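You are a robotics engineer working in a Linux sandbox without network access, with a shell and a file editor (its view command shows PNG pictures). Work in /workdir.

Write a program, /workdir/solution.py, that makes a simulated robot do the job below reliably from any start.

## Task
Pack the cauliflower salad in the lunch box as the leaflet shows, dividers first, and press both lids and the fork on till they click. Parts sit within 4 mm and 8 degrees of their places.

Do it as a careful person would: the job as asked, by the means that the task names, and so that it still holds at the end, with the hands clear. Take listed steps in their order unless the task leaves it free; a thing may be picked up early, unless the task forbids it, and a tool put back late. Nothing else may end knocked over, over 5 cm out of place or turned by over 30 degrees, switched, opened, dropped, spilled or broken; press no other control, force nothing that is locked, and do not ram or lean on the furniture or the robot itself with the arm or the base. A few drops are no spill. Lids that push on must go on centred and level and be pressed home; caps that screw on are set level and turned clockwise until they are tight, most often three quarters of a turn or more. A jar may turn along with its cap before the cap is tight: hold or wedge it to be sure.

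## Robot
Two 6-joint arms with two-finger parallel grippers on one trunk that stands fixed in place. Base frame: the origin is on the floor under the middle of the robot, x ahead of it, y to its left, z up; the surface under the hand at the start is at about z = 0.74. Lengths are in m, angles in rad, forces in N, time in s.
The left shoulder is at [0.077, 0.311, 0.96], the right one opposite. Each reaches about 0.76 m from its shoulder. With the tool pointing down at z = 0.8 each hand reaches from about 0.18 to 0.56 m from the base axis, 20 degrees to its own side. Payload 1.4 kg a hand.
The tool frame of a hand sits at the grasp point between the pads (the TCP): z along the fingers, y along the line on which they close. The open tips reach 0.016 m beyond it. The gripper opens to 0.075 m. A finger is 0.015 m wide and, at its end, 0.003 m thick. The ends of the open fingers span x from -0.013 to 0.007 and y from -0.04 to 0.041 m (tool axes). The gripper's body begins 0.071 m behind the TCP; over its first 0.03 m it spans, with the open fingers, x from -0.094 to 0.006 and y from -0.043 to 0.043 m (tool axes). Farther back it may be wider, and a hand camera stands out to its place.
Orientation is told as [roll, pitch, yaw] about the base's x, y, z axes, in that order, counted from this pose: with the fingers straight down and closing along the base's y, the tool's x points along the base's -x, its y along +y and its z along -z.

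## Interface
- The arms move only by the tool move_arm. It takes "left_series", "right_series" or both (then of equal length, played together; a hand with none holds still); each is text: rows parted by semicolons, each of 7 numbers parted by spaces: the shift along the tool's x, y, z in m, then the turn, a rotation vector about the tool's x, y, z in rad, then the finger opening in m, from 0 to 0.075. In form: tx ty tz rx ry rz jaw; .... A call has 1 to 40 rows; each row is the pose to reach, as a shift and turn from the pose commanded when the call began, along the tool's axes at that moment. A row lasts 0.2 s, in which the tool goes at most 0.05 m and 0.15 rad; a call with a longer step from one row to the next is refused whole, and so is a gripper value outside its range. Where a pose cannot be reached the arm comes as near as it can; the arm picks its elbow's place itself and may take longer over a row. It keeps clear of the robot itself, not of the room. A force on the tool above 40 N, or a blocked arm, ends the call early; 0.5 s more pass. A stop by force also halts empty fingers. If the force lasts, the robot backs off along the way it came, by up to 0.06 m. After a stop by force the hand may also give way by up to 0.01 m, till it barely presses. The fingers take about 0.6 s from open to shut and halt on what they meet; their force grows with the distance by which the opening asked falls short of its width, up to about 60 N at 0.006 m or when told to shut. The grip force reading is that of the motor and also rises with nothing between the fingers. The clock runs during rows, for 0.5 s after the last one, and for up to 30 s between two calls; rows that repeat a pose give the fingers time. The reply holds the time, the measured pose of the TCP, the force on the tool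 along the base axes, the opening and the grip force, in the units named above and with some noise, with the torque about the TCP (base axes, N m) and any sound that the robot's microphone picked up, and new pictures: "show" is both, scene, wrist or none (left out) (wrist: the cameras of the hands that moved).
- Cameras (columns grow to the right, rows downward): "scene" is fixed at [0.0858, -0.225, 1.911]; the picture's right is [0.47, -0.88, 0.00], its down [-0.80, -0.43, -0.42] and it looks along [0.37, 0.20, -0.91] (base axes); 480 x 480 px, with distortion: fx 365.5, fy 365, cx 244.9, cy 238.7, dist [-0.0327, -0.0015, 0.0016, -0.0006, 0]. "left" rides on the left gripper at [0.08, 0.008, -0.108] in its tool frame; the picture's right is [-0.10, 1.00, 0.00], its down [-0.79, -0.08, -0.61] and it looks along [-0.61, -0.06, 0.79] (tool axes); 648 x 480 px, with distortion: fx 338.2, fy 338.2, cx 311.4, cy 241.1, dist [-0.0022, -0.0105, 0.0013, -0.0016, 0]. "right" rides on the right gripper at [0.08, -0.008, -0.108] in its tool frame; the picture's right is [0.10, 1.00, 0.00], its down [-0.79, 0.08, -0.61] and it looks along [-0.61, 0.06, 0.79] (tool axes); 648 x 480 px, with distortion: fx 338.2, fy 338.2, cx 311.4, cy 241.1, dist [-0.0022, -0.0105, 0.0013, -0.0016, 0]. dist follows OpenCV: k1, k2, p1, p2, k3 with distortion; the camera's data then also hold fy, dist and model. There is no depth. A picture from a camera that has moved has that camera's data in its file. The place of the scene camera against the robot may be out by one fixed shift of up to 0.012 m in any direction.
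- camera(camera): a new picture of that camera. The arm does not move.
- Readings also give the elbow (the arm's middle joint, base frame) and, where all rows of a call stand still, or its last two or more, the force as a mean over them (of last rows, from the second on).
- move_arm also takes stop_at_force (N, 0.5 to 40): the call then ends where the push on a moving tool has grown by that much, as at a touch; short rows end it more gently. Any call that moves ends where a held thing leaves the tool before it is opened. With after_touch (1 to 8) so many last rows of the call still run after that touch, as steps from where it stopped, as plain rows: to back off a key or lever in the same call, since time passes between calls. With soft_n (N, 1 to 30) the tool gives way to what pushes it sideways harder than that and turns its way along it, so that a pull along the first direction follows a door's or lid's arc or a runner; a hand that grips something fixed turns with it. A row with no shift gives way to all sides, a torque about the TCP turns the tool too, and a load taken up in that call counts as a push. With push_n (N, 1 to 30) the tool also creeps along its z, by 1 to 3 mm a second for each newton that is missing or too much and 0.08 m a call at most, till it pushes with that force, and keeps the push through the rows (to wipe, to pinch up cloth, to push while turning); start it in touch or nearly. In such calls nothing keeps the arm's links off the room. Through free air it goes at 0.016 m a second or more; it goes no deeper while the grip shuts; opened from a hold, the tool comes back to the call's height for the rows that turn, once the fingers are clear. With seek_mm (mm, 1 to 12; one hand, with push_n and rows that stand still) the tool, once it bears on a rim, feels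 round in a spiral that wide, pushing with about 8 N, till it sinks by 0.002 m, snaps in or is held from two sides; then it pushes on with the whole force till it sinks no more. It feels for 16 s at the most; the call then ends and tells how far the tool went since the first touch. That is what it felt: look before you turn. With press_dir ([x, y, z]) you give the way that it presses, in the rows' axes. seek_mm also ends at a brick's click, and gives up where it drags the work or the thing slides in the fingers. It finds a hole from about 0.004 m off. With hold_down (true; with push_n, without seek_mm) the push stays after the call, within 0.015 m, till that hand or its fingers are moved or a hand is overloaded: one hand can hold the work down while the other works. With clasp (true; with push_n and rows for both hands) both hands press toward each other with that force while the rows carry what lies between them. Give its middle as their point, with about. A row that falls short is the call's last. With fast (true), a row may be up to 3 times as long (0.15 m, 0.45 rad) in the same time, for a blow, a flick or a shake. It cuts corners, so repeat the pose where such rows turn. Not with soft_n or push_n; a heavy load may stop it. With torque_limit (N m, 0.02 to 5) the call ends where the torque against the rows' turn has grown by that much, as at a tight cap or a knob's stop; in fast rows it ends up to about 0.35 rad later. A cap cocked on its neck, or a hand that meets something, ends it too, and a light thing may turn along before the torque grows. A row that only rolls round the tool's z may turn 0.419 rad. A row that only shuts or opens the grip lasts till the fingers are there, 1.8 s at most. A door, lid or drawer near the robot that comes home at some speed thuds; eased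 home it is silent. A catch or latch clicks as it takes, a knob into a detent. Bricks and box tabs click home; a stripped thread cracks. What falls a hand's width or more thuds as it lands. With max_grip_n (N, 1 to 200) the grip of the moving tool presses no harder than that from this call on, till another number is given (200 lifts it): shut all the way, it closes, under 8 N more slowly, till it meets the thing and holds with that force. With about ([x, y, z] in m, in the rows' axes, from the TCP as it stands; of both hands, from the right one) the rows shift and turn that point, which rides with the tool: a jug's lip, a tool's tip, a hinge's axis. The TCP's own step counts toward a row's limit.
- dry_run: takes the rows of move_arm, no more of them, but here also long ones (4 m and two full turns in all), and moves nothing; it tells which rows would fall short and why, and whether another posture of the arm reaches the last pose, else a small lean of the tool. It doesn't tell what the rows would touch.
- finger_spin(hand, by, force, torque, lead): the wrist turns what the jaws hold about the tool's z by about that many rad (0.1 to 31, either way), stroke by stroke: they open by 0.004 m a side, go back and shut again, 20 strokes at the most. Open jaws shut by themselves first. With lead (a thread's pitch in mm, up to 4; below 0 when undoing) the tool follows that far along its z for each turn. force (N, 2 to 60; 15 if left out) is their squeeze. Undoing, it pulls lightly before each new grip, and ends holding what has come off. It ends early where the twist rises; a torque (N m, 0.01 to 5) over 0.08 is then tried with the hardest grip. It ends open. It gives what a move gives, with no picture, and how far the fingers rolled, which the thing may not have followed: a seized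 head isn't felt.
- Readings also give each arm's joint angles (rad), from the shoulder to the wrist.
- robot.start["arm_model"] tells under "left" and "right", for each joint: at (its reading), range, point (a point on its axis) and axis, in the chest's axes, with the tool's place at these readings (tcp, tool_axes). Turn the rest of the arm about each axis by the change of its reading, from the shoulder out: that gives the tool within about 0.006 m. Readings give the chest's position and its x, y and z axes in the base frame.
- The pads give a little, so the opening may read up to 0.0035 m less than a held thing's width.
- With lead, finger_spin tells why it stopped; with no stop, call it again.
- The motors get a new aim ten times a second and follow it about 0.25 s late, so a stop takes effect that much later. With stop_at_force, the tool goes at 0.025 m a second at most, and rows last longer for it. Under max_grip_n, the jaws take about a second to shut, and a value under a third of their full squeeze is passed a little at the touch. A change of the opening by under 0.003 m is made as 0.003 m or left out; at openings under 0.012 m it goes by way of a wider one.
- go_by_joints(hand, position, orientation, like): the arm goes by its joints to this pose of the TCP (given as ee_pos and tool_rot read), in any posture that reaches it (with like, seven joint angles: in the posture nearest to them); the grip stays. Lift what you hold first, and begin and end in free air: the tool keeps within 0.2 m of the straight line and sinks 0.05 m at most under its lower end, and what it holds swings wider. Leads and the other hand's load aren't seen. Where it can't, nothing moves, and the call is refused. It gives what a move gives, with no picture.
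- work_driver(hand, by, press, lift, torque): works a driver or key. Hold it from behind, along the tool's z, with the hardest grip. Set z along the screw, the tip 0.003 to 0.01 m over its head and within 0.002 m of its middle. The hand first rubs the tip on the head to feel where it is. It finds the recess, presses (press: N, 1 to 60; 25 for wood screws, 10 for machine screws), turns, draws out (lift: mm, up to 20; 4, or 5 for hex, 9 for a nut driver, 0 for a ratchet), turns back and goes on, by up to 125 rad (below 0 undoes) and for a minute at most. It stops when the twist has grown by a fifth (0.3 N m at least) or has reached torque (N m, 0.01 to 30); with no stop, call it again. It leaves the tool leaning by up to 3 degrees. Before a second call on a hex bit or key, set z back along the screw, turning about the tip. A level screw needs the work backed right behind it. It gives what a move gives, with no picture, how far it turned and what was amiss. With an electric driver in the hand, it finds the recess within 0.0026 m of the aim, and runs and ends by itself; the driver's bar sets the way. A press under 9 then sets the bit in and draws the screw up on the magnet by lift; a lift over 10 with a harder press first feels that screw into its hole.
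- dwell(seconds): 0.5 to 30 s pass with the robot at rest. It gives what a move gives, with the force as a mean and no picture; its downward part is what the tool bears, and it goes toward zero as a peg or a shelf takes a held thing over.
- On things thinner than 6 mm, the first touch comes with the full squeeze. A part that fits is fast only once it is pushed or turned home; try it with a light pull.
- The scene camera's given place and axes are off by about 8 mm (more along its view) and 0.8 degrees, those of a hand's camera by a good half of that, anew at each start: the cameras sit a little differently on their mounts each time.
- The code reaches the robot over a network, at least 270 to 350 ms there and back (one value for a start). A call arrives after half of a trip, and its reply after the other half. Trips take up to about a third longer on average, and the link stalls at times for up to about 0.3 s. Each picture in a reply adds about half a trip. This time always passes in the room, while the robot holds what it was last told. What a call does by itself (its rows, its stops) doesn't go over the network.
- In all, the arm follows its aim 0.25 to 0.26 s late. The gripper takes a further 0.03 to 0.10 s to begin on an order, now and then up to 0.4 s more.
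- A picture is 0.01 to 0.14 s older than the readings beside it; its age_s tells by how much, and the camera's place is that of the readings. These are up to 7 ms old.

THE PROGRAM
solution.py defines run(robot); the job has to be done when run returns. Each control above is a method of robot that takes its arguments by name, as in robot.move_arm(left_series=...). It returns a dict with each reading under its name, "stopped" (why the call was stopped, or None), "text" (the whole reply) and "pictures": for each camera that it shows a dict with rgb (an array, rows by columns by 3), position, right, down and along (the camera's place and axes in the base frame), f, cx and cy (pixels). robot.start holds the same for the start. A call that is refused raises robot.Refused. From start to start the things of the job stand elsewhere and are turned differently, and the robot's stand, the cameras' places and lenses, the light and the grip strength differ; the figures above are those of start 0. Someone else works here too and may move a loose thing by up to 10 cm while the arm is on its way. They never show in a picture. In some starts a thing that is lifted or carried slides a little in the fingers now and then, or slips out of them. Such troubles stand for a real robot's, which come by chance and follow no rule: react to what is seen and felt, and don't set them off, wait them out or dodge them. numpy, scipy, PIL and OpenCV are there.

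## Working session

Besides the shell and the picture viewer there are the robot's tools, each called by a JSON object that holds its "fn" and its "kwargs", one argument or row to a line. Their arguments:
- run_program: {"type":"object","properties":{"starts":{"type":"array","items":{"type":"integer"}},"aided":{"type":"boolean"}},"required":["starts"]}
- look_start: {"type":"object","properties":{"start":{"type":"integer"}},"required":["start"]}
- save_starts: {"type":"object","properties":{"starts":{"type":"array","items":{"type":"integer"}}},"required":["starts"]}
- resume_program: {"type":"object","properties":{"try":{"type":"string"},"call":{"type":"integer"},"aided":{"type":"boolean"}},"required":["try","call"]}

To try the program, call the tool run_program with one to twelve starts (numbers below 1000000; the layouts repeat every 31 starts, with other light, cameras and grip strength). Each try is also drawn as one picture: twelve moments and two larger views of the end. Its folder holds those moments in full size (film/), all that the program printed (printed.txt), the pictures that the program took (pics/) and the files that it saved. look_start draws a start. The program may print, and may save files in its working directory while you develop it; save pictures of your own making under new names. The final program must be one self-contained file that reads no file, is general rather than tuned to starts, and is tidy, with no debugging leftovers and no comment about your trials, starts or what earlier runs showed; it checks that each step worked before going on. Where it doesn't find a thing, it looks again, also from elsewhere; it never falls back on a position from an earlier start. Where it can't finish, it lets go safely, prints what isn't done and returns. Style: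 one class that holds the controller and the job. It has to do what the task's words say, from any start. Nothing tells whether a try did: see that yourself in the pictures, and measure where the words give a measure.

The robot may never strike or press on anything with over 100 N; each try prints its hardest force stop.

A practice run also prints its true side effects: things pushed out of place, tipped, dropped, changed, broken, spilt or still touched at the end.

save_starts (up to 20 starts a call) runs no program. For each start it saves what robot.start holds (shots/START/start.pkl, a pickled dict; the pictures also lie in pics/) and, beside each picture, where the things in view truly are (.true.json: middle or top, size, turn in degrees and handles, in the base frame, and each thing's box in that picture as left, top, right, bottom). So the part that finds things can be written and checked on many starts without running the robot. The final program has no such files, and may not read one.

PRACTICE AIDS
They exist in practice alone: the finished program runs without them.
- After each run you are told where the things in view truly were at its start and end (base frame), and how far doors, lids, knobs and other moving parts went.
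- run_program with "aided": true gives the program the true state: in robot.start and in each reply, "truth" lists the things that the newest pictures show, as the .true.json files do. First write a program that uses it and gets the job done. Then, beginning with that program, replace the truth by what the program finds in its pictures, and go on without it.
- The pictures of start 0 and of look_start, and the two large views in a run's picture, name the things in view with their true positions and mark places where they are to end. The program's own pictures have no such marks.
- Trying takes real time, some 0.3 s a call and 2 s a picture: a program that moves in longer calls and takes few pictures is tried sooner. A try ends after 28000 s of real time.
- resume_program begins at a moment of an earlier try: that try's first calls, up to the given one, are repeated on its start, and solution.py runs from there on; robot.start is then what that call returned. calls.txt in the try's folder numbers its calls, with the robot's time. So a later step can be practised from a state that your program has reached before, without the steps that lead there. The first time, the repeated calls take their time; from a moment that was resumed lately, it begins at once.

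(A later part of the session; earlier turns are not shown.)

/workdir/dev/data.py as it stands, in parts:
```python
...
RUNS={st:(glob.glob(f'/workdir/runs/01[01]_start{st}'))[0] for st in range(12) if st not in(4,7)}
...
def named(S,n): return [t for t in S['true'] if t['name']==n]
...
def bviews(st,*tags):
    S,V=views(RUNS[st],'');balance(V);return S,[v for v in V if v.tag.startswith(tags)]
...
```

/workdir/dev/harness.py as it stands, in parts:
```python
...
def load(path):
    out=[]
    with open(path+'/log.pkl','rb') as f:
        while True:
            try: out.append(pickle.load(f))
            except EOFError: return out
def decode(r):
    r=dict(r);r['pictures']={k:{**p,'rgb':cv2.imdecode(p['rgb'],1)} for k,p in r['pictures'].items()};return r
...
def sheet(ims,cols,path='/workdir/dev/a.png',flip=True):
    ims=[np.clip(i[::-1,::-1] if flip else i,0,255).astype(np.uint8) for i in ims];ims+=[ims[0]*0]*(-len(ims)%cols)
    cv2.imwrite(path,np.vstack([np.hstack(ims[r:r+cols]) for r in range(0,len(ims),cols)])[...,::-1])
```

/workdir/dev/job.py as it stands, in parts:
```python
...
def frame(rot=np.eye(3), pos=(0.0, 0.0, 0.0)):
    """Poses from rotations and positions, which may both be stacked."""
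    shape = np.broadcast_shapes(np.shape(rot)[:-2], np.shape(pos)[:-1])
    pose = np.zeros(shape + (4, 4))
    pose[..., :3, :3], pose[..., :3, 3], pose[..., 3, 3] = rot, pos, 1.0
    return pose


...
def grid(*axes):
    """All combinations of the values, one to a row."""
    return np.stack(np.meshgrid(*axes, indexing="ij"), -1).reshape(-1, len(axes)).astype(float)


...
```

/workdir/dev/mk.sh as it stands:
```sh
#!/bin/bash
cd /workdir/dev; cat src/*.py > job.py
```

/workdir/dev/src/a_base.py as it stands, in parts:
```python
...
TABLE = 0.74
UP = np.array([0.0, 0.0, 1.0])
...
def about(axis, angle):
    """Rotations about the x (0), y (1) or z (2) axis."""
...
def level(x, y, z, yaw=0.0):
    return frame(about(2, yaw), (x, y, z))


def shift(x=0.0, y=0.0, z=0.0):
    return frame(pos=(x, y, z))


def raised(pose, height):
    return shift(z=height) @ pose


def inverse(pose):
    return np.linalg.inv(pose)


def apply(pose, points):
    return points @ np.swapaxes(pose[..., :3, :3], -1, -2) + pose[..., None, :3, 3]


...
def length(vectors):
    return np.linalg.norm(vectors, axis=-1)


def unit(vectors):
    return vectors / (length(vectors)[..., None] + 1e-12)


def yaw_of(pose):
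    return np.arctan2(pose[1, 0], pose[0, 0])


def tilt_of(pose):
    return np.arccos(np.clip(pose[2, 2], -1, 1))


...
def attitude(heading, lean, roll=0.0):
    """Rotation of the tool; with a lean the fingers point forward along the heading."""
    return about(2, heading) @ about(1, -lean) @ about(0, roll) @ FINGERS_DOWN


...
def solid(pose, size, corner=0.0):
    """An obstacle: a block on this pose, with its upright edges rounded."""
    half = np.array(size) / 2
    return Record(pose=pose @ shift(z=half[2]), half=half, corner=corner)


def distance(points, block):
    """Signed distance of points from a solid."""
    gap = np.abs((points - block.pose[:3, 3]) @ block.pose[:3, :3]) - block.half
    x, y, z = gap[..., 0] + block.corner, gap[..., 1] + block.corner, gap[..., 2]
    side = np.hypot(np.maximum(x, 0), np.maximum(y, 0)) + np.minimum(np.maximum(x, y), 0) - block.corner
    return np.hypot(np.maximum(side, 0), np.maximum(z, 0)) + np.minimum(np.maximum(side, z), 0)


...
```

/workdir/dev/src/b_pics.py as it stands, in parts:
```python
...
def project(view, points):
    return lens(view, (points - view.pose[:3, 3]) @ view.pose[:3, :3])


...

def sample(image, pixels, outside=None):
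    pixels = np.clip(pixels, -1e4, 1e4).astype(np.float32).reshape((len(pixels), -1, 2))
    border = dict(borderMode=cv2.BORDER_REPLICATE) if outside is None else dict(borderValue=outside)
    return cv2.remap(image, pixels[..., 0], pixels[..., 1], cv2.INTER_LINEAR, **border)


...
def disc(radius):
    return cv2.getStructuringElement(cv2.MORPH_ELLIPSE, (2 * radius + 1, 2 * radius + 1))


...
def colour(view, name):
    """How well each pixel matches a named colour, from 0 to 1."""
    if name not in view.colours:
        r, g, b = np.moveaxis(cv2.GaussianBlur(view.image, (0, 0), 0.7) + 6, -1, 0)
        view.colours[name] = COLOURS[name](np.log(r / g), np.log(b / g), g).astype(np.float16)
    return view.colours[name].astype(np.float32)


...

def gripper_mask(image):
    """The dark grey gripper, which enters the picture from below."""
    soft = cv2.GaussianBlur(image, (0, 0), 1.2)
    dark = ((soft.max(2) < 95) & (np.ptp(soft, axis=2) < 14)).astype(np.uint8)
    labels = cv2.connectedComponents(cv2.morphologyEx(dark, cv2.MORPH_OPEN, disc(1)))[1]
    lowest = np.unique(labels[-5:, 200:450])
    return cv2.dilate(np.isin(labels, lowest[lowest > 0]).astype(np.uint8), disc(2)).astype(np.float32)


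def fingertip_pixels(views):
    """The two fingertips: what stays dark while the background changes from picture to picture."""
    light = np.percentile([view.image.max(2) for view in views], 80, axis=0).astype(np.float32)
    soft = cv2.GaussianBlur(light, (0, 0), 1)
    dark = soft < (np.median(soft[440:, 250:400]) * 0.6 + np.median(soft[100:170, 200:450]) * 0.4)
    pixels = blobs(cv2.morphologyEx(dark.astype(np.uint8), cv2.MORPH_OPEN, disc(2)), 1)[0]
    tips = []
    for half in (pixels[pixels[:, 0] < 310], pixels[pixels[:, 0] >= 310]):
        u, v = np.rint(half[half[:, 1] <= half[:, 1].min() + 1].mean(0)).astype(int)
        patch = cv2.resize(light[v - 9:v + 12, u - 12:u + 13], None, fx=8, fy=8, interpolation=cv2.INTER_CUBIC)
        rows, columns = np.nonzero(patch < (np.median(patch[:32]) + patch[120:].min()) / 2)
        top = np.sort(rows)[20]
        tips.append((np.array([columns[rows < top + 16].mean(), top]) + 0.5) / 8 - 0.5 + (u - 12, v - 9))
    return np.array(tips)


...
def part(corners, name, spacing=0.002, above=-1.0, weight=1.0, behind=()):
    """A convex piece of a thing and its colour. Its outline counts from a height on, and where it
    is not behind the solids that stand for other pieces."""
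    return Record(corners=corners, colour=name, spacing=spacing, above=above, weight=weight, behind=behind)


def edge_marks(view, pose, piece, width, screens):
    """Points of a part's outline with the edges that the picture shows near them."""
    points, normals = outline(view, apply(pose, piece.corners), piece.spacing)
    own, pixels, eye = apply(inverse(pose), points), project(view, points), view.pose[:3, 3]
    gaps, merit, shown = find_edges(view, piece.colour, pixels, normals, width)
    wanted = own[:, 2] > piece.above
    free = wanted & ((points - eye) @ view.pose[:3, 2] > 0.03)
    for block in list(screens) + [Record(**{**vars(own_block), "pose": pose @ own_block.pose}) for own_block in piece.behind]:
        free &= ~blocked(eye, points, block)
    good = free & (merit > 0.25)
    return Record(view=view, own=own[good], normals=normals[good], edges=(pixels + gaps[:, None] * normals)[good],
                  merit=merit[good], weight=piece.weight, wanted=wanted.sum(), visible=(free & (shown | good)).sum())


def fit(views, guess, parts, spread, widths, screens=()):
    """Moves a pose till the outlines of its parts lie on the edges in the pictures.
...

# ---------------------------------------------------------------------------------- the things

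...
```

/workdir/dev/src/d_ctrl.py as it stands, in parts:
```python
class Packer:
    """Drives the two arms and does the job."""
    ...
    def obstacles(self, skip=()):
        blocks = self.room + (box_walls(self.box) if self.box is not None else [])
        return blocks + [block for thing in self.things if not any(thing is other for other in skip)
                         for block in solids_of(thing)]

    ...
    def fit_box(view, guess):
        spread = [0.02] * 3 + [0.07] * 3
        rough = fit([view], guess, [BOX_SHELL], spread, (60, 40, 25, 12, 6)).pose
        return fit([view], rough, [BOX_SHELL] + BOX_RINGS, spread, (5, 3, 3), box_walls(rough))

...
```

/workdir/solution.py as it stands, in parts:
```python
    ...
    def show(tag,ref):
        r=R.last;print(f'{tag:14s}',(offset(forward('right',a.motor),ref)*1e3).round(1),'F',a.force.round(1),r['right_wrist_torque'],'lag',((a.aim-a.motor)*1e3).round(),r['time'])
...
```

View /workdir/dev/a.png

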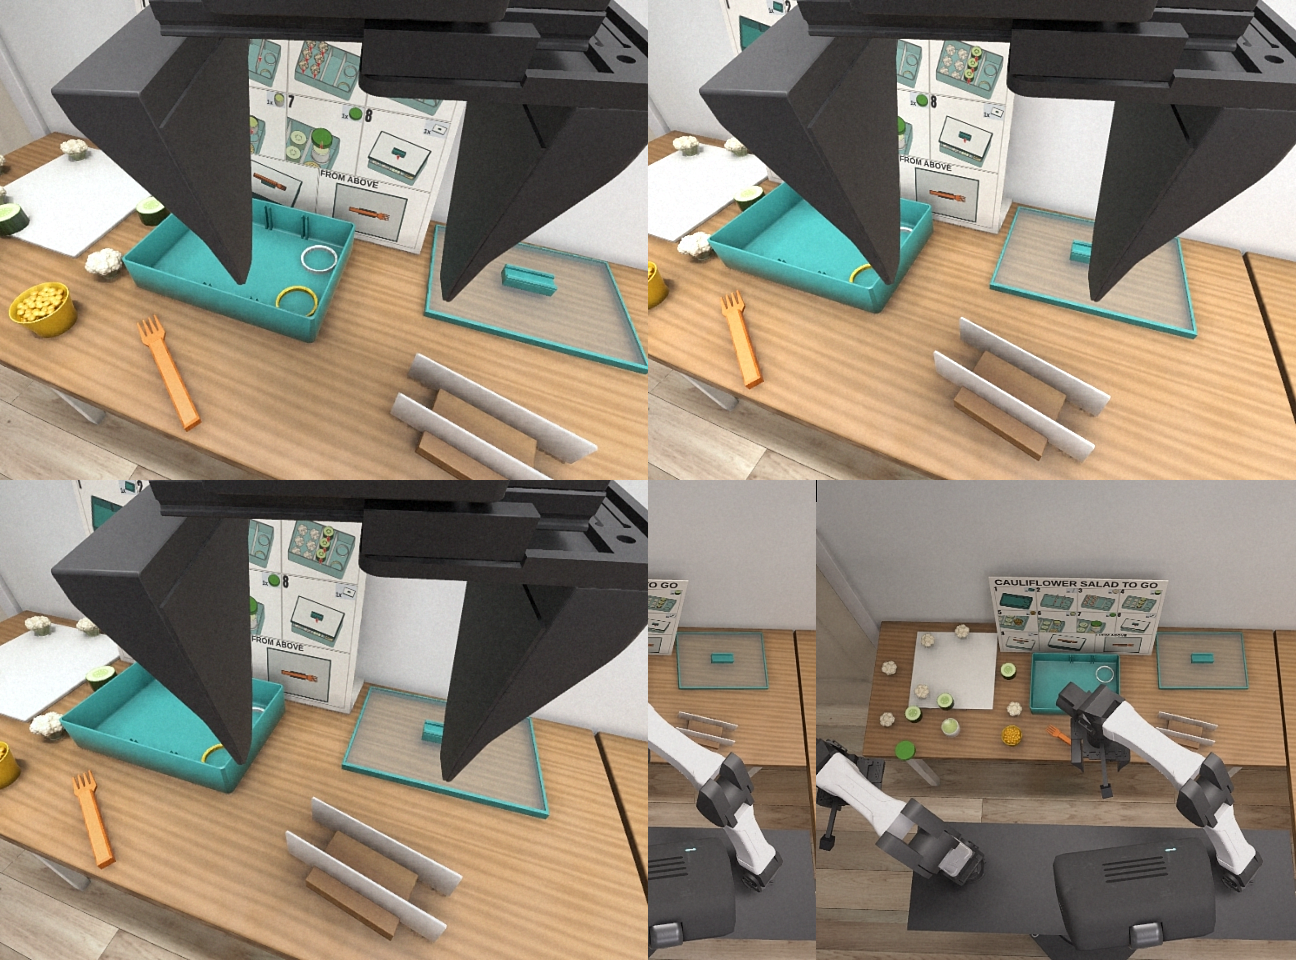

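```bash
cd /workdir; cat > dev/s29.py <<'E'
from data import *
ims=[]
for st in(7,11,9):
    L=load(f'runs/011_start{st}');pic=decode(L[0][2])['pictures']['scene']
    v=Record(image=pic['rgb'].astype(np.float32),pose=frame(np.c_[pic['right'],pic['down'],pic['along']],pic['position']),focal=np.array([pic['f'],pic['fy']]),centre=np.array([pic['cx'],pic['cy']]),dist=np.array(pic['dist']))
    xs=np.arange(.45,-.25,-.002);ys=np.arange(.6,-.6,-.002)
    im=sample(v.image,project(v,grid(xs,ys,[.893])).reshape(len(xs),len(ys),2),0.).astype(np.uint8)
    for x in np.arange(-.2,.4,.1): im[int((.45-x)/.002),::5]=(255,0,255) if abs(x)>.01 else (255,255,0)
    for y in np.arange(-.5,.6,.1): im[::5,int((.6-y)/.002)]=(255,0,255) if abs(y)>.01 else (255,255,0)
    ims.append(im);print(pic['position'])
sheet(ims,3,flip=False)
E
OMP_NUM_THREADS=1 python dev/s29.py
```

```text
[-0.0397  0.0922  2.2172]
[-0.2338  0.8278  1.2778]
[-0.0198  0.0167  1.8842]
```

View /workdir/dev/a.png

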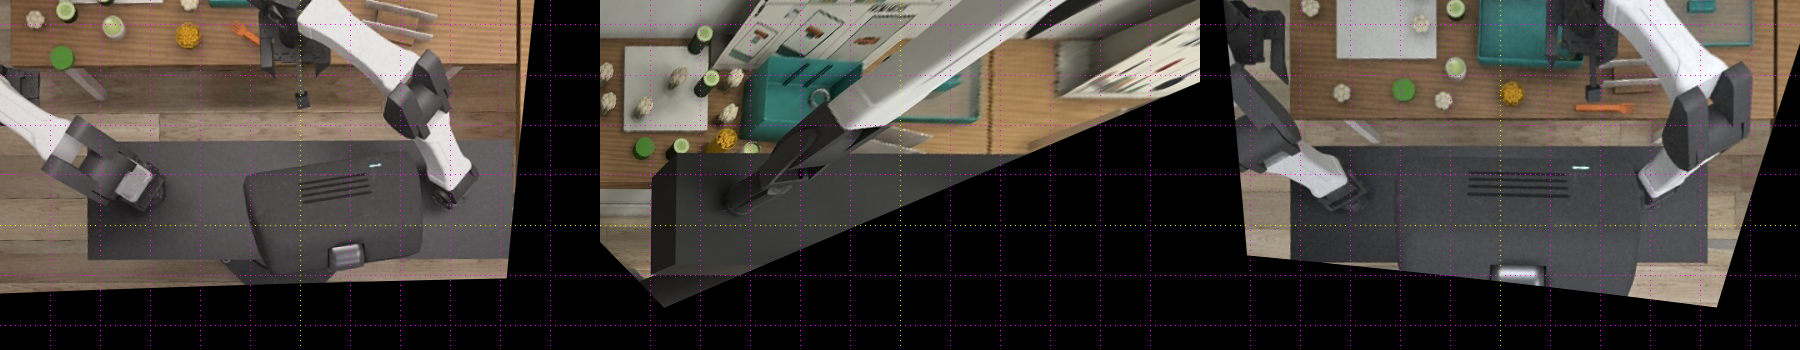

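```bash
cd /workdir; python - <<'E'
p='dev/src/b_pics.py';s=open(p).read()
a=s.index('# ---------------------------------------------------------------------------------- the things')
s=s[:a].rstrip()+'\n'
a=s.index('def gripper_mask');b=s.index('def fingertip_pixels')
s=s[:a]+'''def gripper_mask(image):
    """The dark grey gripper, which enters the picture from below."""
    soft = cv2.GaussianBlur(image, (0, 0), 1.2)
    dark = ((soft.max(2) < 95) & (np.ptp(soft, axis=2) < 14)).astype(np.uint8)
    labels = cv2.connectedComponents(cv2.morphologyEx(dark, cv2.MORPH_OPEN, disc(1)))[1]
    lowest = np.unique(labels[-5:, 200:450])
    return cv2.dilate(np.isin(labels, lowest[lowest > 0]).astype(np.uint8), disc(2)).astype(np.float32)


'''+s[b:]
s=s.replace('''    for block in list(screens) + [Record(**{**vars(own_block), "pose": pose @ own_block.pose}) for own_block in piece.behind]:''','''    for block in list(screens) + carried(pose, piece.behind):''')
s+='''

def evidence(views, name, xs, ys, height):
    """A map of a level plane: how well the views agree that each cell has this colour."""
    cells, total, weights = grid(xs, ys, [TABLE + height]), 0, 0
    for view in views:
        way = cells - view.pose[:3, 3]
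        pixels = project(view, cells).reshape(len(xs), len(ys), 2)
        weight = ((unit(way) @ view.pose[:3, 2] > 0.5) / np.maximum(length(way), 0.25) ** 3).reshape(pixels.shape[:2])
        weight *= 1 - sample(view.gripper, pixels, outside=1.0)
        total, weights = total + weight * sample(colour(view, name), pixels), weights + weight
    return np.float32(total / (weights + 2))


def patches(views, face, low, high, count):
    """The poses, within these bounds, at which a coloured face stands out most from its surround."""
    cell = 0.002
    xs, ys = np.arange(low[0], high[0], cell), np.arange(low[1], high[1], cell)
    seen = evidence(views, face.colour, xs, ys, face.height)
    steps = np.arange(-int(face.size[0] / 2 / cell) - 12, int(face.size[0] / 2 / cell) + 13) * cell
    yaws = np.arange(0, np.pi, 0.06) if face.size[0] != face.size[1] else [0.0]
    scores = []
    for yaw in yaws:
        shape = solid(level(0, 0, -0.5, yaw), (*face.size, 1), face.corner)
        gap = distance(grid(steps, steps, [0]), shape).reshape(len(steps), -1)
        inside, around = gap < 0, (gap > 0.012) & (gap < 0.022)
        kernel = np.float32(inside / inside.sum() - 0.8 * around / around.sum())
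        scores.append(cv2.filter2D(seen, -1, kernel, borderType=cv2.BORDER_REPLICATE))
    score, turn, poses = np.max(scores, 0), np.argmax(scores, 0), []
    while len(poses) < count and score.max() > 0.2:
        i, j = np.unravel_index(score.argmax(), score.shape)
        poses.append(level(xs[i], ys[j], TABLE, yaws[turn[i, j]]))
        shape = solid(raised(poses[-1], -0.5), (*face.size, 1), face.corner)
        score[distance(grid(xs, ys, [TABLE]), shape).reshape(score.shape) < 0.016] = 0
    return poses
'''
open(p,'w').write(s)
p='dev/src/a_base.py';s=open(p).read()
s=s.replace('''def distance(points, block):''','''def carried(pose, blocks):
    """Solids that are given in the frame of a pose, in the base frame."""
    return [Record(pose=pose @ block.pose, half=block.half, corner=block.corner) for block in blocks]


def distance(points, block):''')
open(p,'w').write(s)
E
cat > dev/src/c_things.py <<'E'


# ---------------------------------------------------------------------------------- the things

def ring(radius, z, x=0.0, y=0.0):
    around = np.linspace(0, 2 * np.pi, 40, endpoint=False)
    return np.c_[x + radius * np.cos(around), y + radius * np.sin(around), z + 0 * around]


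def rounded(size, corner, z, inset=0.0):
    """A level rectangle with rounded corners."""
    arcs = ring(corner - inset, z)
    arcs[:, :2] += np.sign(arcs[:, :2] + 1e-9) * (np.array(size[:2]) / 2 - corner)
    return arcs


def lathe(*profile):
    """Corners of a round body from pairs of radius and height in mm."""
    return np.vstack([ring(radius / 1000, z / 1000) for radius, z in profile])


def prism(*layers):
    """Corners of a body that is mirrored in y, from lists of x, half width and z in mm."""
    return np.vstack([grid(xs, [-half, half], zs) for xs, half, zs in layers]) / 1000


def cylinder(diameter, height, foot=0.0):
    return solid(shift(z=foot), (diameter, diameter, height), diameter / 2)


def face(name, height, long, wide=None):
    """The patch of colour by which a thing is first found: a disc, or a strip if it has a width."""
    return Record(colour=name, height=height, size=(long, wide or long), corner=0.0 if wide else long / 2)


BOX_SIZE = (0.162, 0.236, 0.05)
BOX_WALL = 0.003
BOX_FLOOR = 0.004
BOX_SHELL = part(np.vstack([rounded(BOX_SIZE, 0.0074, z, inset) for z, inset in
                            ((0.001, 0.0025), (0.003, 0.001), (0.048, 0), (0.0493, 0.0005), (0.05, 0.0018))]),
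                 "teal", 0.005, above=0.006)
BOX_RINGS = [part(np.vstack([ring(0.0244, z, x, -0.0811) for z in (0.005, 0.0117)]), "not teal", 0.005, above=0.011)
             for x in (0.0386, -0.0391)]
BOX_WALLS = [solid(shift(x=s * (BOX_SIZE[0] - BOX_WALL) / 2), (BOX_WALL, *BOX_SIZE[1:])) for s in (1, -1)] + \
            [solid(shift(y=s * (BOX_SIZE[1] - BOX_WALL) / 2), (BOX_SIZE[0], BOX_WALL, BOX_SIZE[2])) for s in (1, -1)]

# The workstation, from the middle of its cutting board.
BOARD = solid(np.eye(4), (0.232, 0.232, 0.008))
BOARD_TOP = part(prism(([-116, 116], 116, [7.5])), "white", 0.005)
BOARD_FACE = face("white", 0.008, 0.21, 0.21)
TABLE_LOW, TABLE_HIGH = np.array([-0.256, -0.9]), np.array([0.142, 0.224])
LEAFLET = solid(frame(about(1, 0.17), (0.054, -0.338, 0)) @ shift(x=0.05), (0.1, 0.428, 0.305))
WALL = solid(shift(TABLE_HIGH[0] + 0.05, 0, -0.1), (0.1, 3.0, 1.5))
ROBOT_BODY = [solid(shift(0.045, 0, 0.77), (0.26, 0.86, 0.092)), solid(shift(0.01, 0, 0.86), (0.2, 0.76, 1.0))]

PAD = np.array([-0.0015, 0.0, 0.008])       # where the fingers bear on a thing, in the tool frame
LEANS = np.arange(-0.39, 0.92, 0.13)
ROUND = np.arange(24) * np.pi / 12


def hold(width, height, headings=(0.0,), rolls=(0.0,), offsets=(0.0,)):
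    """Ways to grip a thing across one width, as poses of the tool in the thing's frame."""
    along, heading, lean, roll = grid(offsets, headings, LEANS, rolls).T
    rot = attitude(heading, lean, roll)
    return Record(width=width, poses=frame(rot, np.c_[along, 0 * along, height + 0 * along] - rot @ PAD),
                  cost=np.abs(roll) + 10 * np.abs(along - offsets[0]))


def slack(radius, tilts, drops):
    """Poses from which a flat-bottomed thing comes down on its place when it is let go, and their cost."""
    tilt, drop = grid(tilts, drops).T
    edge = frame(pos=np.c_[0 * tilt, -radius * np.sign(tilt), 0 * tilt])
    return frame(pos=np.outer(drop, UP)) @ edge @ frame(about(0, tilt)) @ inverse(edge), 4 * np.abs(tilt) + 90 * drop


def kind(name, parts, bodies, first_sign, holds, squeeze, turns, places, **more):
    """What the program knows of one kind of thing. Places are x, y, z and yaw in the box's frame."""
    outer = np.vstack([piece.corners for piece in parts])
    edges = outer[::3] if len(outer) > 60 else np.vstack([np.linspace(a, b, 6) for a in outer[::2] for b in outer[1::3]])
    usual = dict(slack=slack(0, [0], [0]), tipped=None, entry=0.0, sure=0.02, clicks=False)
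    return Record(name=name, parts=parts, bodies=bodies, face=first_sign, holds=holds, squeeze=squeeze, turns=np.array(turns),
                  places=[level(*place) for place in places], edges=edges, height=outer[:, 2].max(), **{**usual, **more})


FLORET_HEAD = lathe((14.5, 11), (17.8, 15), (20, 20), (18.7, 25), (11, 30.5), (3, 33.3))
FORK_HANDLE, FORK_HEAD = solid(shift(x=-0.019), (0.103, 0.014, 0.012)), solid(shift(x=0.052), (0.037, 0.022, 0.003))
LID_CLIP = solid(shift(z=0.012), (0.025, 0.06, 0.017))

DIVIDER = kind(
    "divider",
    [part(prism(([-77.5, 77.5], 1.5, [4, 43.5]), ([-73.5, 73.5], 1.5, [0])), "white", 0.004, above=0.016, weight=0.4)],
    [solid(np.eye(4), (0.155, 0.003, 0.044))], face("white", 0.042, 0.14, 0.004),
    [hold(0.003, 0.032, offsets=(0, -0.02, -0.04))], 25, (0, np.pi),
    [(0, y, BOX_FLOOR) for y in (0.0115, -0.046)], entry=0.05)
FLORET = kind(
    "floret",
    [part(FLORET_HEAD, "cream", weight=0.12)],
    [cylinder(0.04, 0.03)], face("cream", 0.024, 0.028),
    [hold(0.04, 0.022, rolls=(0, -0.1, 0.1, -0.2, 0.2, -0.45, 0.45))], 5, ROUND,
    [(x, y, BOX_FLOOR) for x in (0.051, -0.051, 0) for y in (0.08925, 0.03925)],
    slack=slack(0.01, [0], [0, 0.005]), tipped=(1.13, 0.0195))
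CUCUMBER = kind(
    "cucumber chunk",
    [part(lathe((20.3, 24)), "pale green", weight=0.25), part(lathe((20.3, 0.5), (20.3, 24)), "cucumber", 0.004, weight=0.15)],
    [cylinder(0.041, 0.024)], face("cucumber", 0.024, 0.028),
    [hold(0.041, 0.022)], 6, ROUND,
    [(x, -0.0172, BOX_FLOOR) for x in (0.051, -0.051, 0)],
    slack=slack(0.02, [0, -0.1, 0.1, -0.19, 0.19], [0, 0.006, 0.012, 0.018]), tipped=(np.pi / 2, 0.0205))
CORN_CUP = kind(
    "corn cup",
    [part(lathe((19.4, 0.5), (26.6, 37), (26.1, 38)), "yellow", weight=0.25)],
    [cylinder(0.053, 0.038)], face("yellow", 0.034, 0.04),
    [hold(0.053, 0.037)], 6, ROUND, [(-0.0391, -0.0811, BOX_FLOOR)], entry=0.012)
POT = kind(
    "dressing pot",
    [part(lathe((20, 0.5), (22.4, 20), (22.4, 36.5)), "pot", above=0.012, weight=0.25)],
    [cylinder(0.045, 0.037)], face("pale green", 0.035, 0.028),
    [hold(0.045, 0.033)], 6, ROUND, [(0.0386, -0.0811, BOX_FLOOR)], entry=0.012)
POT_LID = kind(
    "dressing pot lid",
    [part(lathe((25.8, 0.3), (25.8, 11), (24.8, 12)), "green", weight=0.3)],
    [cylinder(0.052, 0.012)], face("green", 0.012, 0.04),
    [hold(0.052, 0.0135)], 8, ROUND, [(0.0386, -0.0811, 0.032)], entry=0.014, clicks=True)
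BOX_LID = kind(
    "lunch box lid",
    [part(prism(([-85, 85], 122, [0.3, 11.5])), "teal", 0.005, weight=0.5),
     part(prism(([-12.5, 12.5], 30, [13, 26.5]), ([-11, 11], 30, [29])), "teal", weight=0.3)],
    [solid(np.eye(4), (0.17, 0.244, 0.012)), LID_CLIP], face("teal", 0.022, 0.05, 0.018),
    [hold(0.06, 0.026), hold(0.025, 0.026, headings=(np.pi / 2,))], 30, (0, np.pi),
    [(0, 0, 0.041)], entry=0.014, clicks=True)
FORK = kind(
    "fork",
    [part(prism(([-70.5, 33], 7, [0, 10]), ([-68.5, 31], 5, [12])), "orange", weight=0.3, behind=[FORK_HEAD]),
     part(prism(([33], 7, [0, 2.5]), ([42], 11.5, [0, 2.5]), ([70.5], 10, [0, 2.5])), "orange", weight=0.3, behind=[FORK_HANDLE])],
    [FORK_HANDLE, FORK_HEAD], face("orange", 0.006, 0.13, 0.01),
    [hold(0.014, 0.0135, headings=(0, np.pi), offsets=(-0.055,))], 20, (0,),
    [(0, -0.006, 0.056, -np.pi / 2)], entry=0.02, clicks=True)

STEPS = (DIVIDER, FLORET, CUCUMBER, CORN_CUP, POT, POT_LID, BOX_LID, FORK)


def solids_of(thing):
    return carried(thing.pose, thing.kind.bodies)


def middle_of(thing):
    return apply(thing.pose, UP[None] * thing.kind.height / 2)[0]
E
sed -i 's/box_walls(self.box)/carried(self.box, BOX_WALLS)/; s/box_walls(rough)/carried(rough, BOX_WALLS)/' dev/src/d_ctrl.py
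cat > dev/src/e_find.py <<'E'

    # ------------------------------------------------------------------------------ finding the things

    def find_board(self, views):
        """Finds the cutting board, and by it the table's edges, the leaflet and the wall."""
        x, y = self.box[:2, 3]
        for guess in patches(views, BOARD_FACE, (x - 0.02, y + 0.24), (x + 0.15, y + 0.45), 2):
            found = fit(views, guess, [BOARD_TOP], [0.02, 0.02, 0.002, 0.003, 0.003, 0.02], (40, 25, 12, 6, 4))
            if found.share > 0.5:
                self.board = level(*found.pose[:2, 3], TABLE, yaw_of(found.pose))
                self.room = ROBOT_BODY + carried(self.board, [BOARD, LEAFLET, WALL])
                return True
        return False

    def ground(self, point):
        """The height of what is under a point, and the point's distance from a step in that height."""
        gaps = [np.abs(apply(inverse(pose), point[None])[0, :2]) - half
                for pose, half in ((self.board, BOARD.half[:2]), (self.box, np.array(BOX_SIZE[:2]) / 2))]
        board, box = (length(np.maximum(gap, 0)) + min(gap.max(), 0) for gap in gaps)
        return TABLE + (2 * BOARD.half[2] if board < 0 else BOX_FLOOR if box < 0 else 0), abs(board)

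    def examine(self, kind, guess, views, screens):
        """Fits a thing near a rough place, in each of the ways in which it may lie there."""
        views = [view for view in views if in_view(view, guess[:3, 3] + kind.height * UP)]
        views = sorted(views, key=lambda view: length(view.pose[:3, 3] - guess[:3, 3]))[:4]
        floor, step = self.ground(guess[:3, 3])
        upright = level(*guess[:2, 3], floor + (0.005 if kind is DIVIDER else 0), yaw_of(guess))
        spin = 1e-3 if len(kind.turns) > 2 else 0.1
        turns = {FORK.name: (0, np.pi), BOX_LID.name: (np.pi / 2,)}.get(kind.name, (0,))
        tries = [(upright @ level(0, 0, 0, turn), 0.002, 0.003, 1.0) for turn in turns]
        if len(kind.turns) > 2 and step < 0.03:
            tries.append((upright, 0.006, 0.3, 0.94))
        if kind.tipped:
            tilt, middle = kind.tipped
            tries += [(raised(upright, middle) @ frame(about(2, turn) @ about(1, tilt)) @ shift(z=-0.6 * kind.height),
                       0.003, 0.15, 0.94) for turn in ROUND[::3]]
        finds = []
        for pose, rise, tilt, credit in tries:
            spread = [0.01, 0.01, rise, tilt, tilt, max(spin, tilt * (tilt > 0.1))]
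            finds.append(fit(views, pose, kind.parts, spread, (16, 10, 6, 4), screens))
            finds[-1].score = finds[-1].share * credit
            if finds[-1].share > 0.9:
                break
        self.last_finds = finds
        return max(finds, key=lambda found: found.score)

    def detect(self, views):
        """Replaces the loose things by those that the views show."""
        self.things = [thing for thing in self.things if thing.packed]
        low, high = self.board[:2, 3] + TABLE_LOW, self.board[:2, 3] + TABLE_HIGH
        screens, finds = self.obstacles(), []
        for kind in STEPS:
            for guess in patches(views, kind.face, low, high, self.missing(kind) and self.missing(kind) + 5):
                if distance(guess[:3, 3] + 0.02 * UP, carried(self.board, [LEAFLET])[0]) > 0.01:
                    finds.append((self.examine(kind, guess, views, screens), kind))
        self.all_finds = finds
        for found, kind in sorted(finds, key=lambda find: -find[0].score):
            thing = Record(kind=kind, pose=found.pose, packed=False, fast=False, tries=0)
            apart = all(length(middle_of(thing) - middle_of(other)) > 0.025 for other in self.things)
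            if found.score > 0.45 and found.seen > 0.3 and apart and self.missing(kind):
                self.things.append(thing)

    def missing(self, kind):
        return len(kind.places) - sum(thing.kind is kind for thing in self.things)
E
python - <<'E'
p='/workdir/dev/src/b_pics.py';s=open(p).read()
s=s.replace('''def sample(image''','''def in_view(view, point):
    """Whether the point is in the picture and not behind the gripper."""
    ahead = unit(point - view.pose[:3, 3]) @ view.pose[:3, 2] > 0.5
    return ahead and sample(view.gripper, project(view, point[None]), outside=1.0).item() < 0.5


def sample(image''')
open(p,'w').write(s)
E
dev/mk.sh; cat > dev/s30.py <<'E'
from data import *
NAMES={'floret':'raw floret','corn cup':'sweet corn cup','fork':'picnic fork'}
for st in [int(a) for a in sys.argv[1:]] or RUNS:
    S,V=bviews(st,'survey','first');p=Packer.__new__(Packer);p.box=S['box'];p.things=[];p.room=[];t0=time.time()
    print(st,len(V),p.find_board(V),p.board[:2,3]-p.box[:2,3],np.degrees(yaw_of(p.board)).round(1),end=' ')
    p.detect(V);print('t',round(time.time()-t0,1),'missing',[(k.name,p.missing(k)) for k in STEPS if p.missing(k)])
    o=[]
    for th in p.things:
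        f=[f for f,k in p.all_finds if f.pose is th.pose][0];T=named(S,NAMES.get(th.kind.name,th.kind.name))
        if not T: continue
        t=min(T,key=lambda t:length(t['centre']-middle_of(th)));e=(middle_of(th)-t['centre'])*1e3;tl=np.degrees(tilt_of(th.pose))
        if length(e)>4.5 or abs(tl-t['tilt'])>5 or t['tilt'] or f.score<.65: print('   ',th.kind.name,e.round(1),'tilt',tl.round(),t['tilt'],'score',round(f.score,2),round(f.seen,2))
        o.append(e)
    print('    mean',np.mean(o,0).round(1),'rejected',[(k.name,round(float(f.score),2)) for f,k in p.all_finds if f.score>.35 and not any(f.pose is th.pose for th in p.things)])
E
time OMP_NUM_THREADS=1 python dev/s30.py
```

```text
Traceback (most recent call last):
  File "/workdir/dev/s30.py", line 5, in <module>
    print(st,len(V),p.find_board(V),p.board[:2,3]-p.box[:2,3],np.degrees(yaw_of(p.board)).round(1),end=' ')
                                    ^^^^^^^
AttributeError: 'Packer' object has no attribute 'board'

real	0m4.134s
user	0m3.809s
sys	0m0.198s
```

```bash
cd /workdir; cat > dev/s31.py <<'E'
from data import *
S,V=bviews(0,'survey','first');x,y=S['box'][:2,3]
P=patches(V, BOARD_FACE, (x - 0.02, y + 0.24), (x + 0.15, y + 0.45), 2);print([p[:2,3] for p in P],x,y)
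E
OMP_NUM_THREADS=1 python dev/s31.py
```

```text
[array([0.4901, 0.1953]), array([0.6441, 0.2573])] 0.49614763721913174 -0.16465024263957181
```

```bash
cd /workdir; python - <<'E'
p='/workdir/dev/src/b_pics.py';s=open(p).read()
a=s.index('def patches')
s=s[:a]+'''def patches(views, face, low, high, count):
    """The poses, within these bounds, at which a coloured face stands out most from its surround."""
    cell = 0.002
    rim = int(face.size[0] / 2 / cell) + 12
    steps = np.arange(-rim, rim + 1) * cell
    xs, ys = (np.arange(a + steps[0], b + steps[-1], cell) for a, b in zip(low, high))
    seen = evidence(views, face.colour, xs, ys, face.height)
    xs, ys, scores = xs[rim:-rim], ys[rim:-rim], []
    yaws = np.arange(0, np.pi, 0.05) if face.size[0] != face.size[1] else [0.0]
    for yaw in yaws:
        shape = solid(level(0, 0, -0.5, yaw), (*face.size, 1), face.corner)
        gap = distance(grid(steps, steps, [0]), shape).reshape(len(steps), -1)
        inside, around = gap < 0, (gap > 0.012) & (gap < 0.022)
        kernel = np.float32(inside / inside.sum() - 0.8 * around / around.sum())
        scores.append(cv2.filter2D(seen, -1, kernel)[rim:-rim, rim:-rim])
    score, turn, poses = np.max(scores, 0), np.argmax(scores, 0), []
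    while len(poses) < count and score.max() > 0.2:
        i, j = np.unravel_index(score.argmax(), score.shape)
        poses.append(level(xs[i], ys[j], TABLE, yaws[turn[i, j]]))
        shape = solid(raised(poses[-1], -0.5), (*face.size, 1), face.corner)
        score[distance(grid(xs, ys, [TABLE]), shape).reshape(score.shape) < 0.016] = 0
    return poses
'''
open(p,'w').write(s)
E
dev/mk.sh; time OMP_NUM_THREADS=1 python dev/s30.py
```

```text
0 9 True [0.054  0.3699] -0.1 t 11.3 missing [('floret', 1)]
    cucumber chunk [-4.  -2.8  1.8] tilt 0.0 0 score 0.95 1.0
    floret [-1.6 -1.5  0.5] tilt 0.0 0 score 0.62 1.0
    floret [-0.4 -1.8  0.1] tilt 0.0 0 score 0.61 0.89
    dressing pot lid [ 3.9 -1.1  0.8] tilt 0.0 0 score 0.6 1.0
    floret [ 3.  -1.4 -0.1] tilt 0.0 0 score 0.52 1.0
    cucumber chunk [ 1.5 -2.2  0.8] tilt 22.0 22 score 0.52 1.0
    floret [ 1.7 -0.9 -0.2] tilt 0.0 0 score 0.48 0.88
    floret [ 4.  -0.6 -0. ] tilt 0.0 0 score 0.48 0.91
    corn cup [ 1.7 -1.7  1.7] tilt 0.0 0 score 0.46 0.86
    mean [ 0.4 -1.7  0.6] rejected [('divider', 0.39), ('floret', 0.42), ('floret', 0.39), ('cucumber chunk', 0.51), ('cucumber chunk', 0.86), ('cucumber chunk', 0.41), ('dressing pot', 0.36)]
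1 9 True [0.0573 0.321 ] 0.1 t 12.9 missing [('floret', 1)]
    floret [ 2.5  1.9 -0.2] tilt 0.0 0 score 0.65 0.84
    floret [ 1.8  2.1 -0. ] tilt 0.0 0 score 0.59 1.0
    floret [-1.   3.7  0. ] tilt 67.0 0 score 0.47 0.92
    cucumber chunk [ 1.3  1.1 -1.6] tilt 0.0 0 score 0.46 0.98
    mean [ 1.2  0.5 -0.3] rejected [('divider', 0.48), ('floret', 0.44), ('floret', 0.41), ('cucumber chunk', 0.42)]
2 9 True [0.0476 0.3356] -0.2 t 10.8 missing []
    floret [ 1.8  2.4 -0.8] tilt 0.0 0 score 0.64 0.79
    floret [ 2.5  0.1 -0.2] tilt 0.0 0 score 0.63 0.96
    floret [ 2.2  2.9 -0.3] tilt 0.0 0 score 0.61 1.0
    floret [0.6 2.5 0.8] tilt 67.0 63 score 0.58 1.0
    mean [ 1.   1.4 -0.3] rejected [('cucumber chunk', 0.39), ('cucumber chunk', 0.91), ('cucumber chunk', 0.88)]
3 9 True [0.0612 0.3653] -0.2 t 10.7 missing [('floret', 3)]
    dressing pot lid [ 3.6  1.4 -3.7] tilt 0.0 0 score 0.99 0.84
    lunch box lid [ 0.2 -5.5 -0.9] tilt 0.0 0 score 0.77 0.81
    floret [2.  1.1 0. ] tilt 0.0 0 score 0.65 0.95
    floret [ 1.5  0.8 -1. ] tilt 0.0 0 score 0.46 0.97
    mean [ 1.4 -0.2 -0.7] rejected [('divider', 0.38), ('divider', 0.36), ('floret', 0.43), ('floret', 0.43), ('floret', 0.45), ('floret', 0.41), ('cucumber chunk', 0.36), ('cucumber chunk', 0.52), ('fork', 0.39)]
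5 9 True [0.0556 0.3703] -0.2 t 9.7 missing []
    lunch box lid [-0.6 -5.   0. ] tilt 0.0 0 score 0.9 0.66
    floret [ 1.5 -0.4 -0.3] tilt 0.0 0 score 0.63 1.0
    floret [ 1.1  0.1 -0.8] tilt 0.0 0 score 0.57 0.82
    mean [ 0.9 -0.5 -0.1] rejected [('divider', 0.47), ('cucumber chunk', 0.38), ('dressing pot', 0.37), ('fork', 0.43)]
6 9 True [0.0464 0.3367] -0.0 t 10.4 missing []
    cucumber chunk [ 2.2 -0.7 -2.9] tilt 10.0 9 score 0.89 0.6
    floret [-0.6 -0.5 -0.2] tilt 0.0 0 score 0.63 1.0
    floret [0.2 0.1 0.1] tilt 0.0 0 score 0.6 0.86
    floret [ 0.3 -0.1  0.2] tilt 0.0 0 score 0.6 1.0
    floret [ 1.1  0.5 -0.6] tilt 0.0 0 score 0.53 1.0
    mean [ 0.4 -0.7 -0.5] rejected [('divider', 0.73), ('cucumber chunk', 0.81), ('cucumber chunk', 0.86), ('dressing pot', 0.37)]
8 9 True [0.0935 0.3539] 0.2 t 9.5 missing []
    floret [ 0.8  0.2 -0.7] tilt 0.0 0 score 0.64 1.0
    dressing pot [ 1.5 -0.8 -1.6] tilt 0.0 0 score 0.61 0.91
    floret [ 0.3  1.2 -0.3] tilt 0.0 0 score 0.58 0.94
    floret [-1.7  1.1  0.1] tilt 0.0 0 score 0.57 0.83
    mean [ 0.7 -0.4 -0.7] rejected [('divider', 0.54), ('cucumber chunk', 0.49), ('cucumber chunk', 0.83), ('dressing pot', 0.37), ('fork', 0.36)]
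9 9 True [0.0551 0.3323] -0.0 t 11.9 missing []
    cucumber chunk [-4.6  2.  -0.4] tilt 0.0 0 score 0.7 0.52
    floret [ 0.5 -0.3 -0.7] tilt 0.0 0 score 0.64 0.95
    cucumber chunk [ 0.6 -1.2 -2.3] tilt 0.0 0 score 0.64 0.9
    floret [ 0.9 -1.   0.1] tilt 0.0 0 score 0.63 0.86
    floret [-0.6 -0.4 -0. ] tilt 0.0 0 score 0.59 0.95
    floret [ 1.6 -1.4 -0.7] tilt 0.0 0 score 0.55 0.95
    mean [ 0.1 -0.9 -0.3] rejected [('divider', 0.47), ('floret', 0.36), ('floret', 0.38), ('cucumber chunk', 0.41), ('cucumber chunk', 0.67), ('fork', 0.39)]
10 9 True [0.0591 0.3263] 0.1 t 11.0 missing []
    floret [ 1.1  0.7 -1. ] tilt 0.0 0 score 0.64 0.7
    floret [0.4 1.1 1.2] tilt 67.0 66 score 0.51 1.0
    mean [ 1.   0.  -0.5] rejected [('divider', 0.69), ('cucumber chunk', 0.91), ('dressing pot', 0.63), ('fork', 0.38)]
11 9 True [0.065 0.332] -0.1 t 11.5 missing []
    floret [ 1.9  2.7 -0. ] tilt 0.0 0 score 0.6 1.0
    mean [ 1.4  0.8 -0.7] rejected [('cucumber chunk', 0.8), ('cucumber chunk', 0.75), ('fork', 0.38)]
real	2m20.706s
user	2m17.363s
sys	0m1.288s
```

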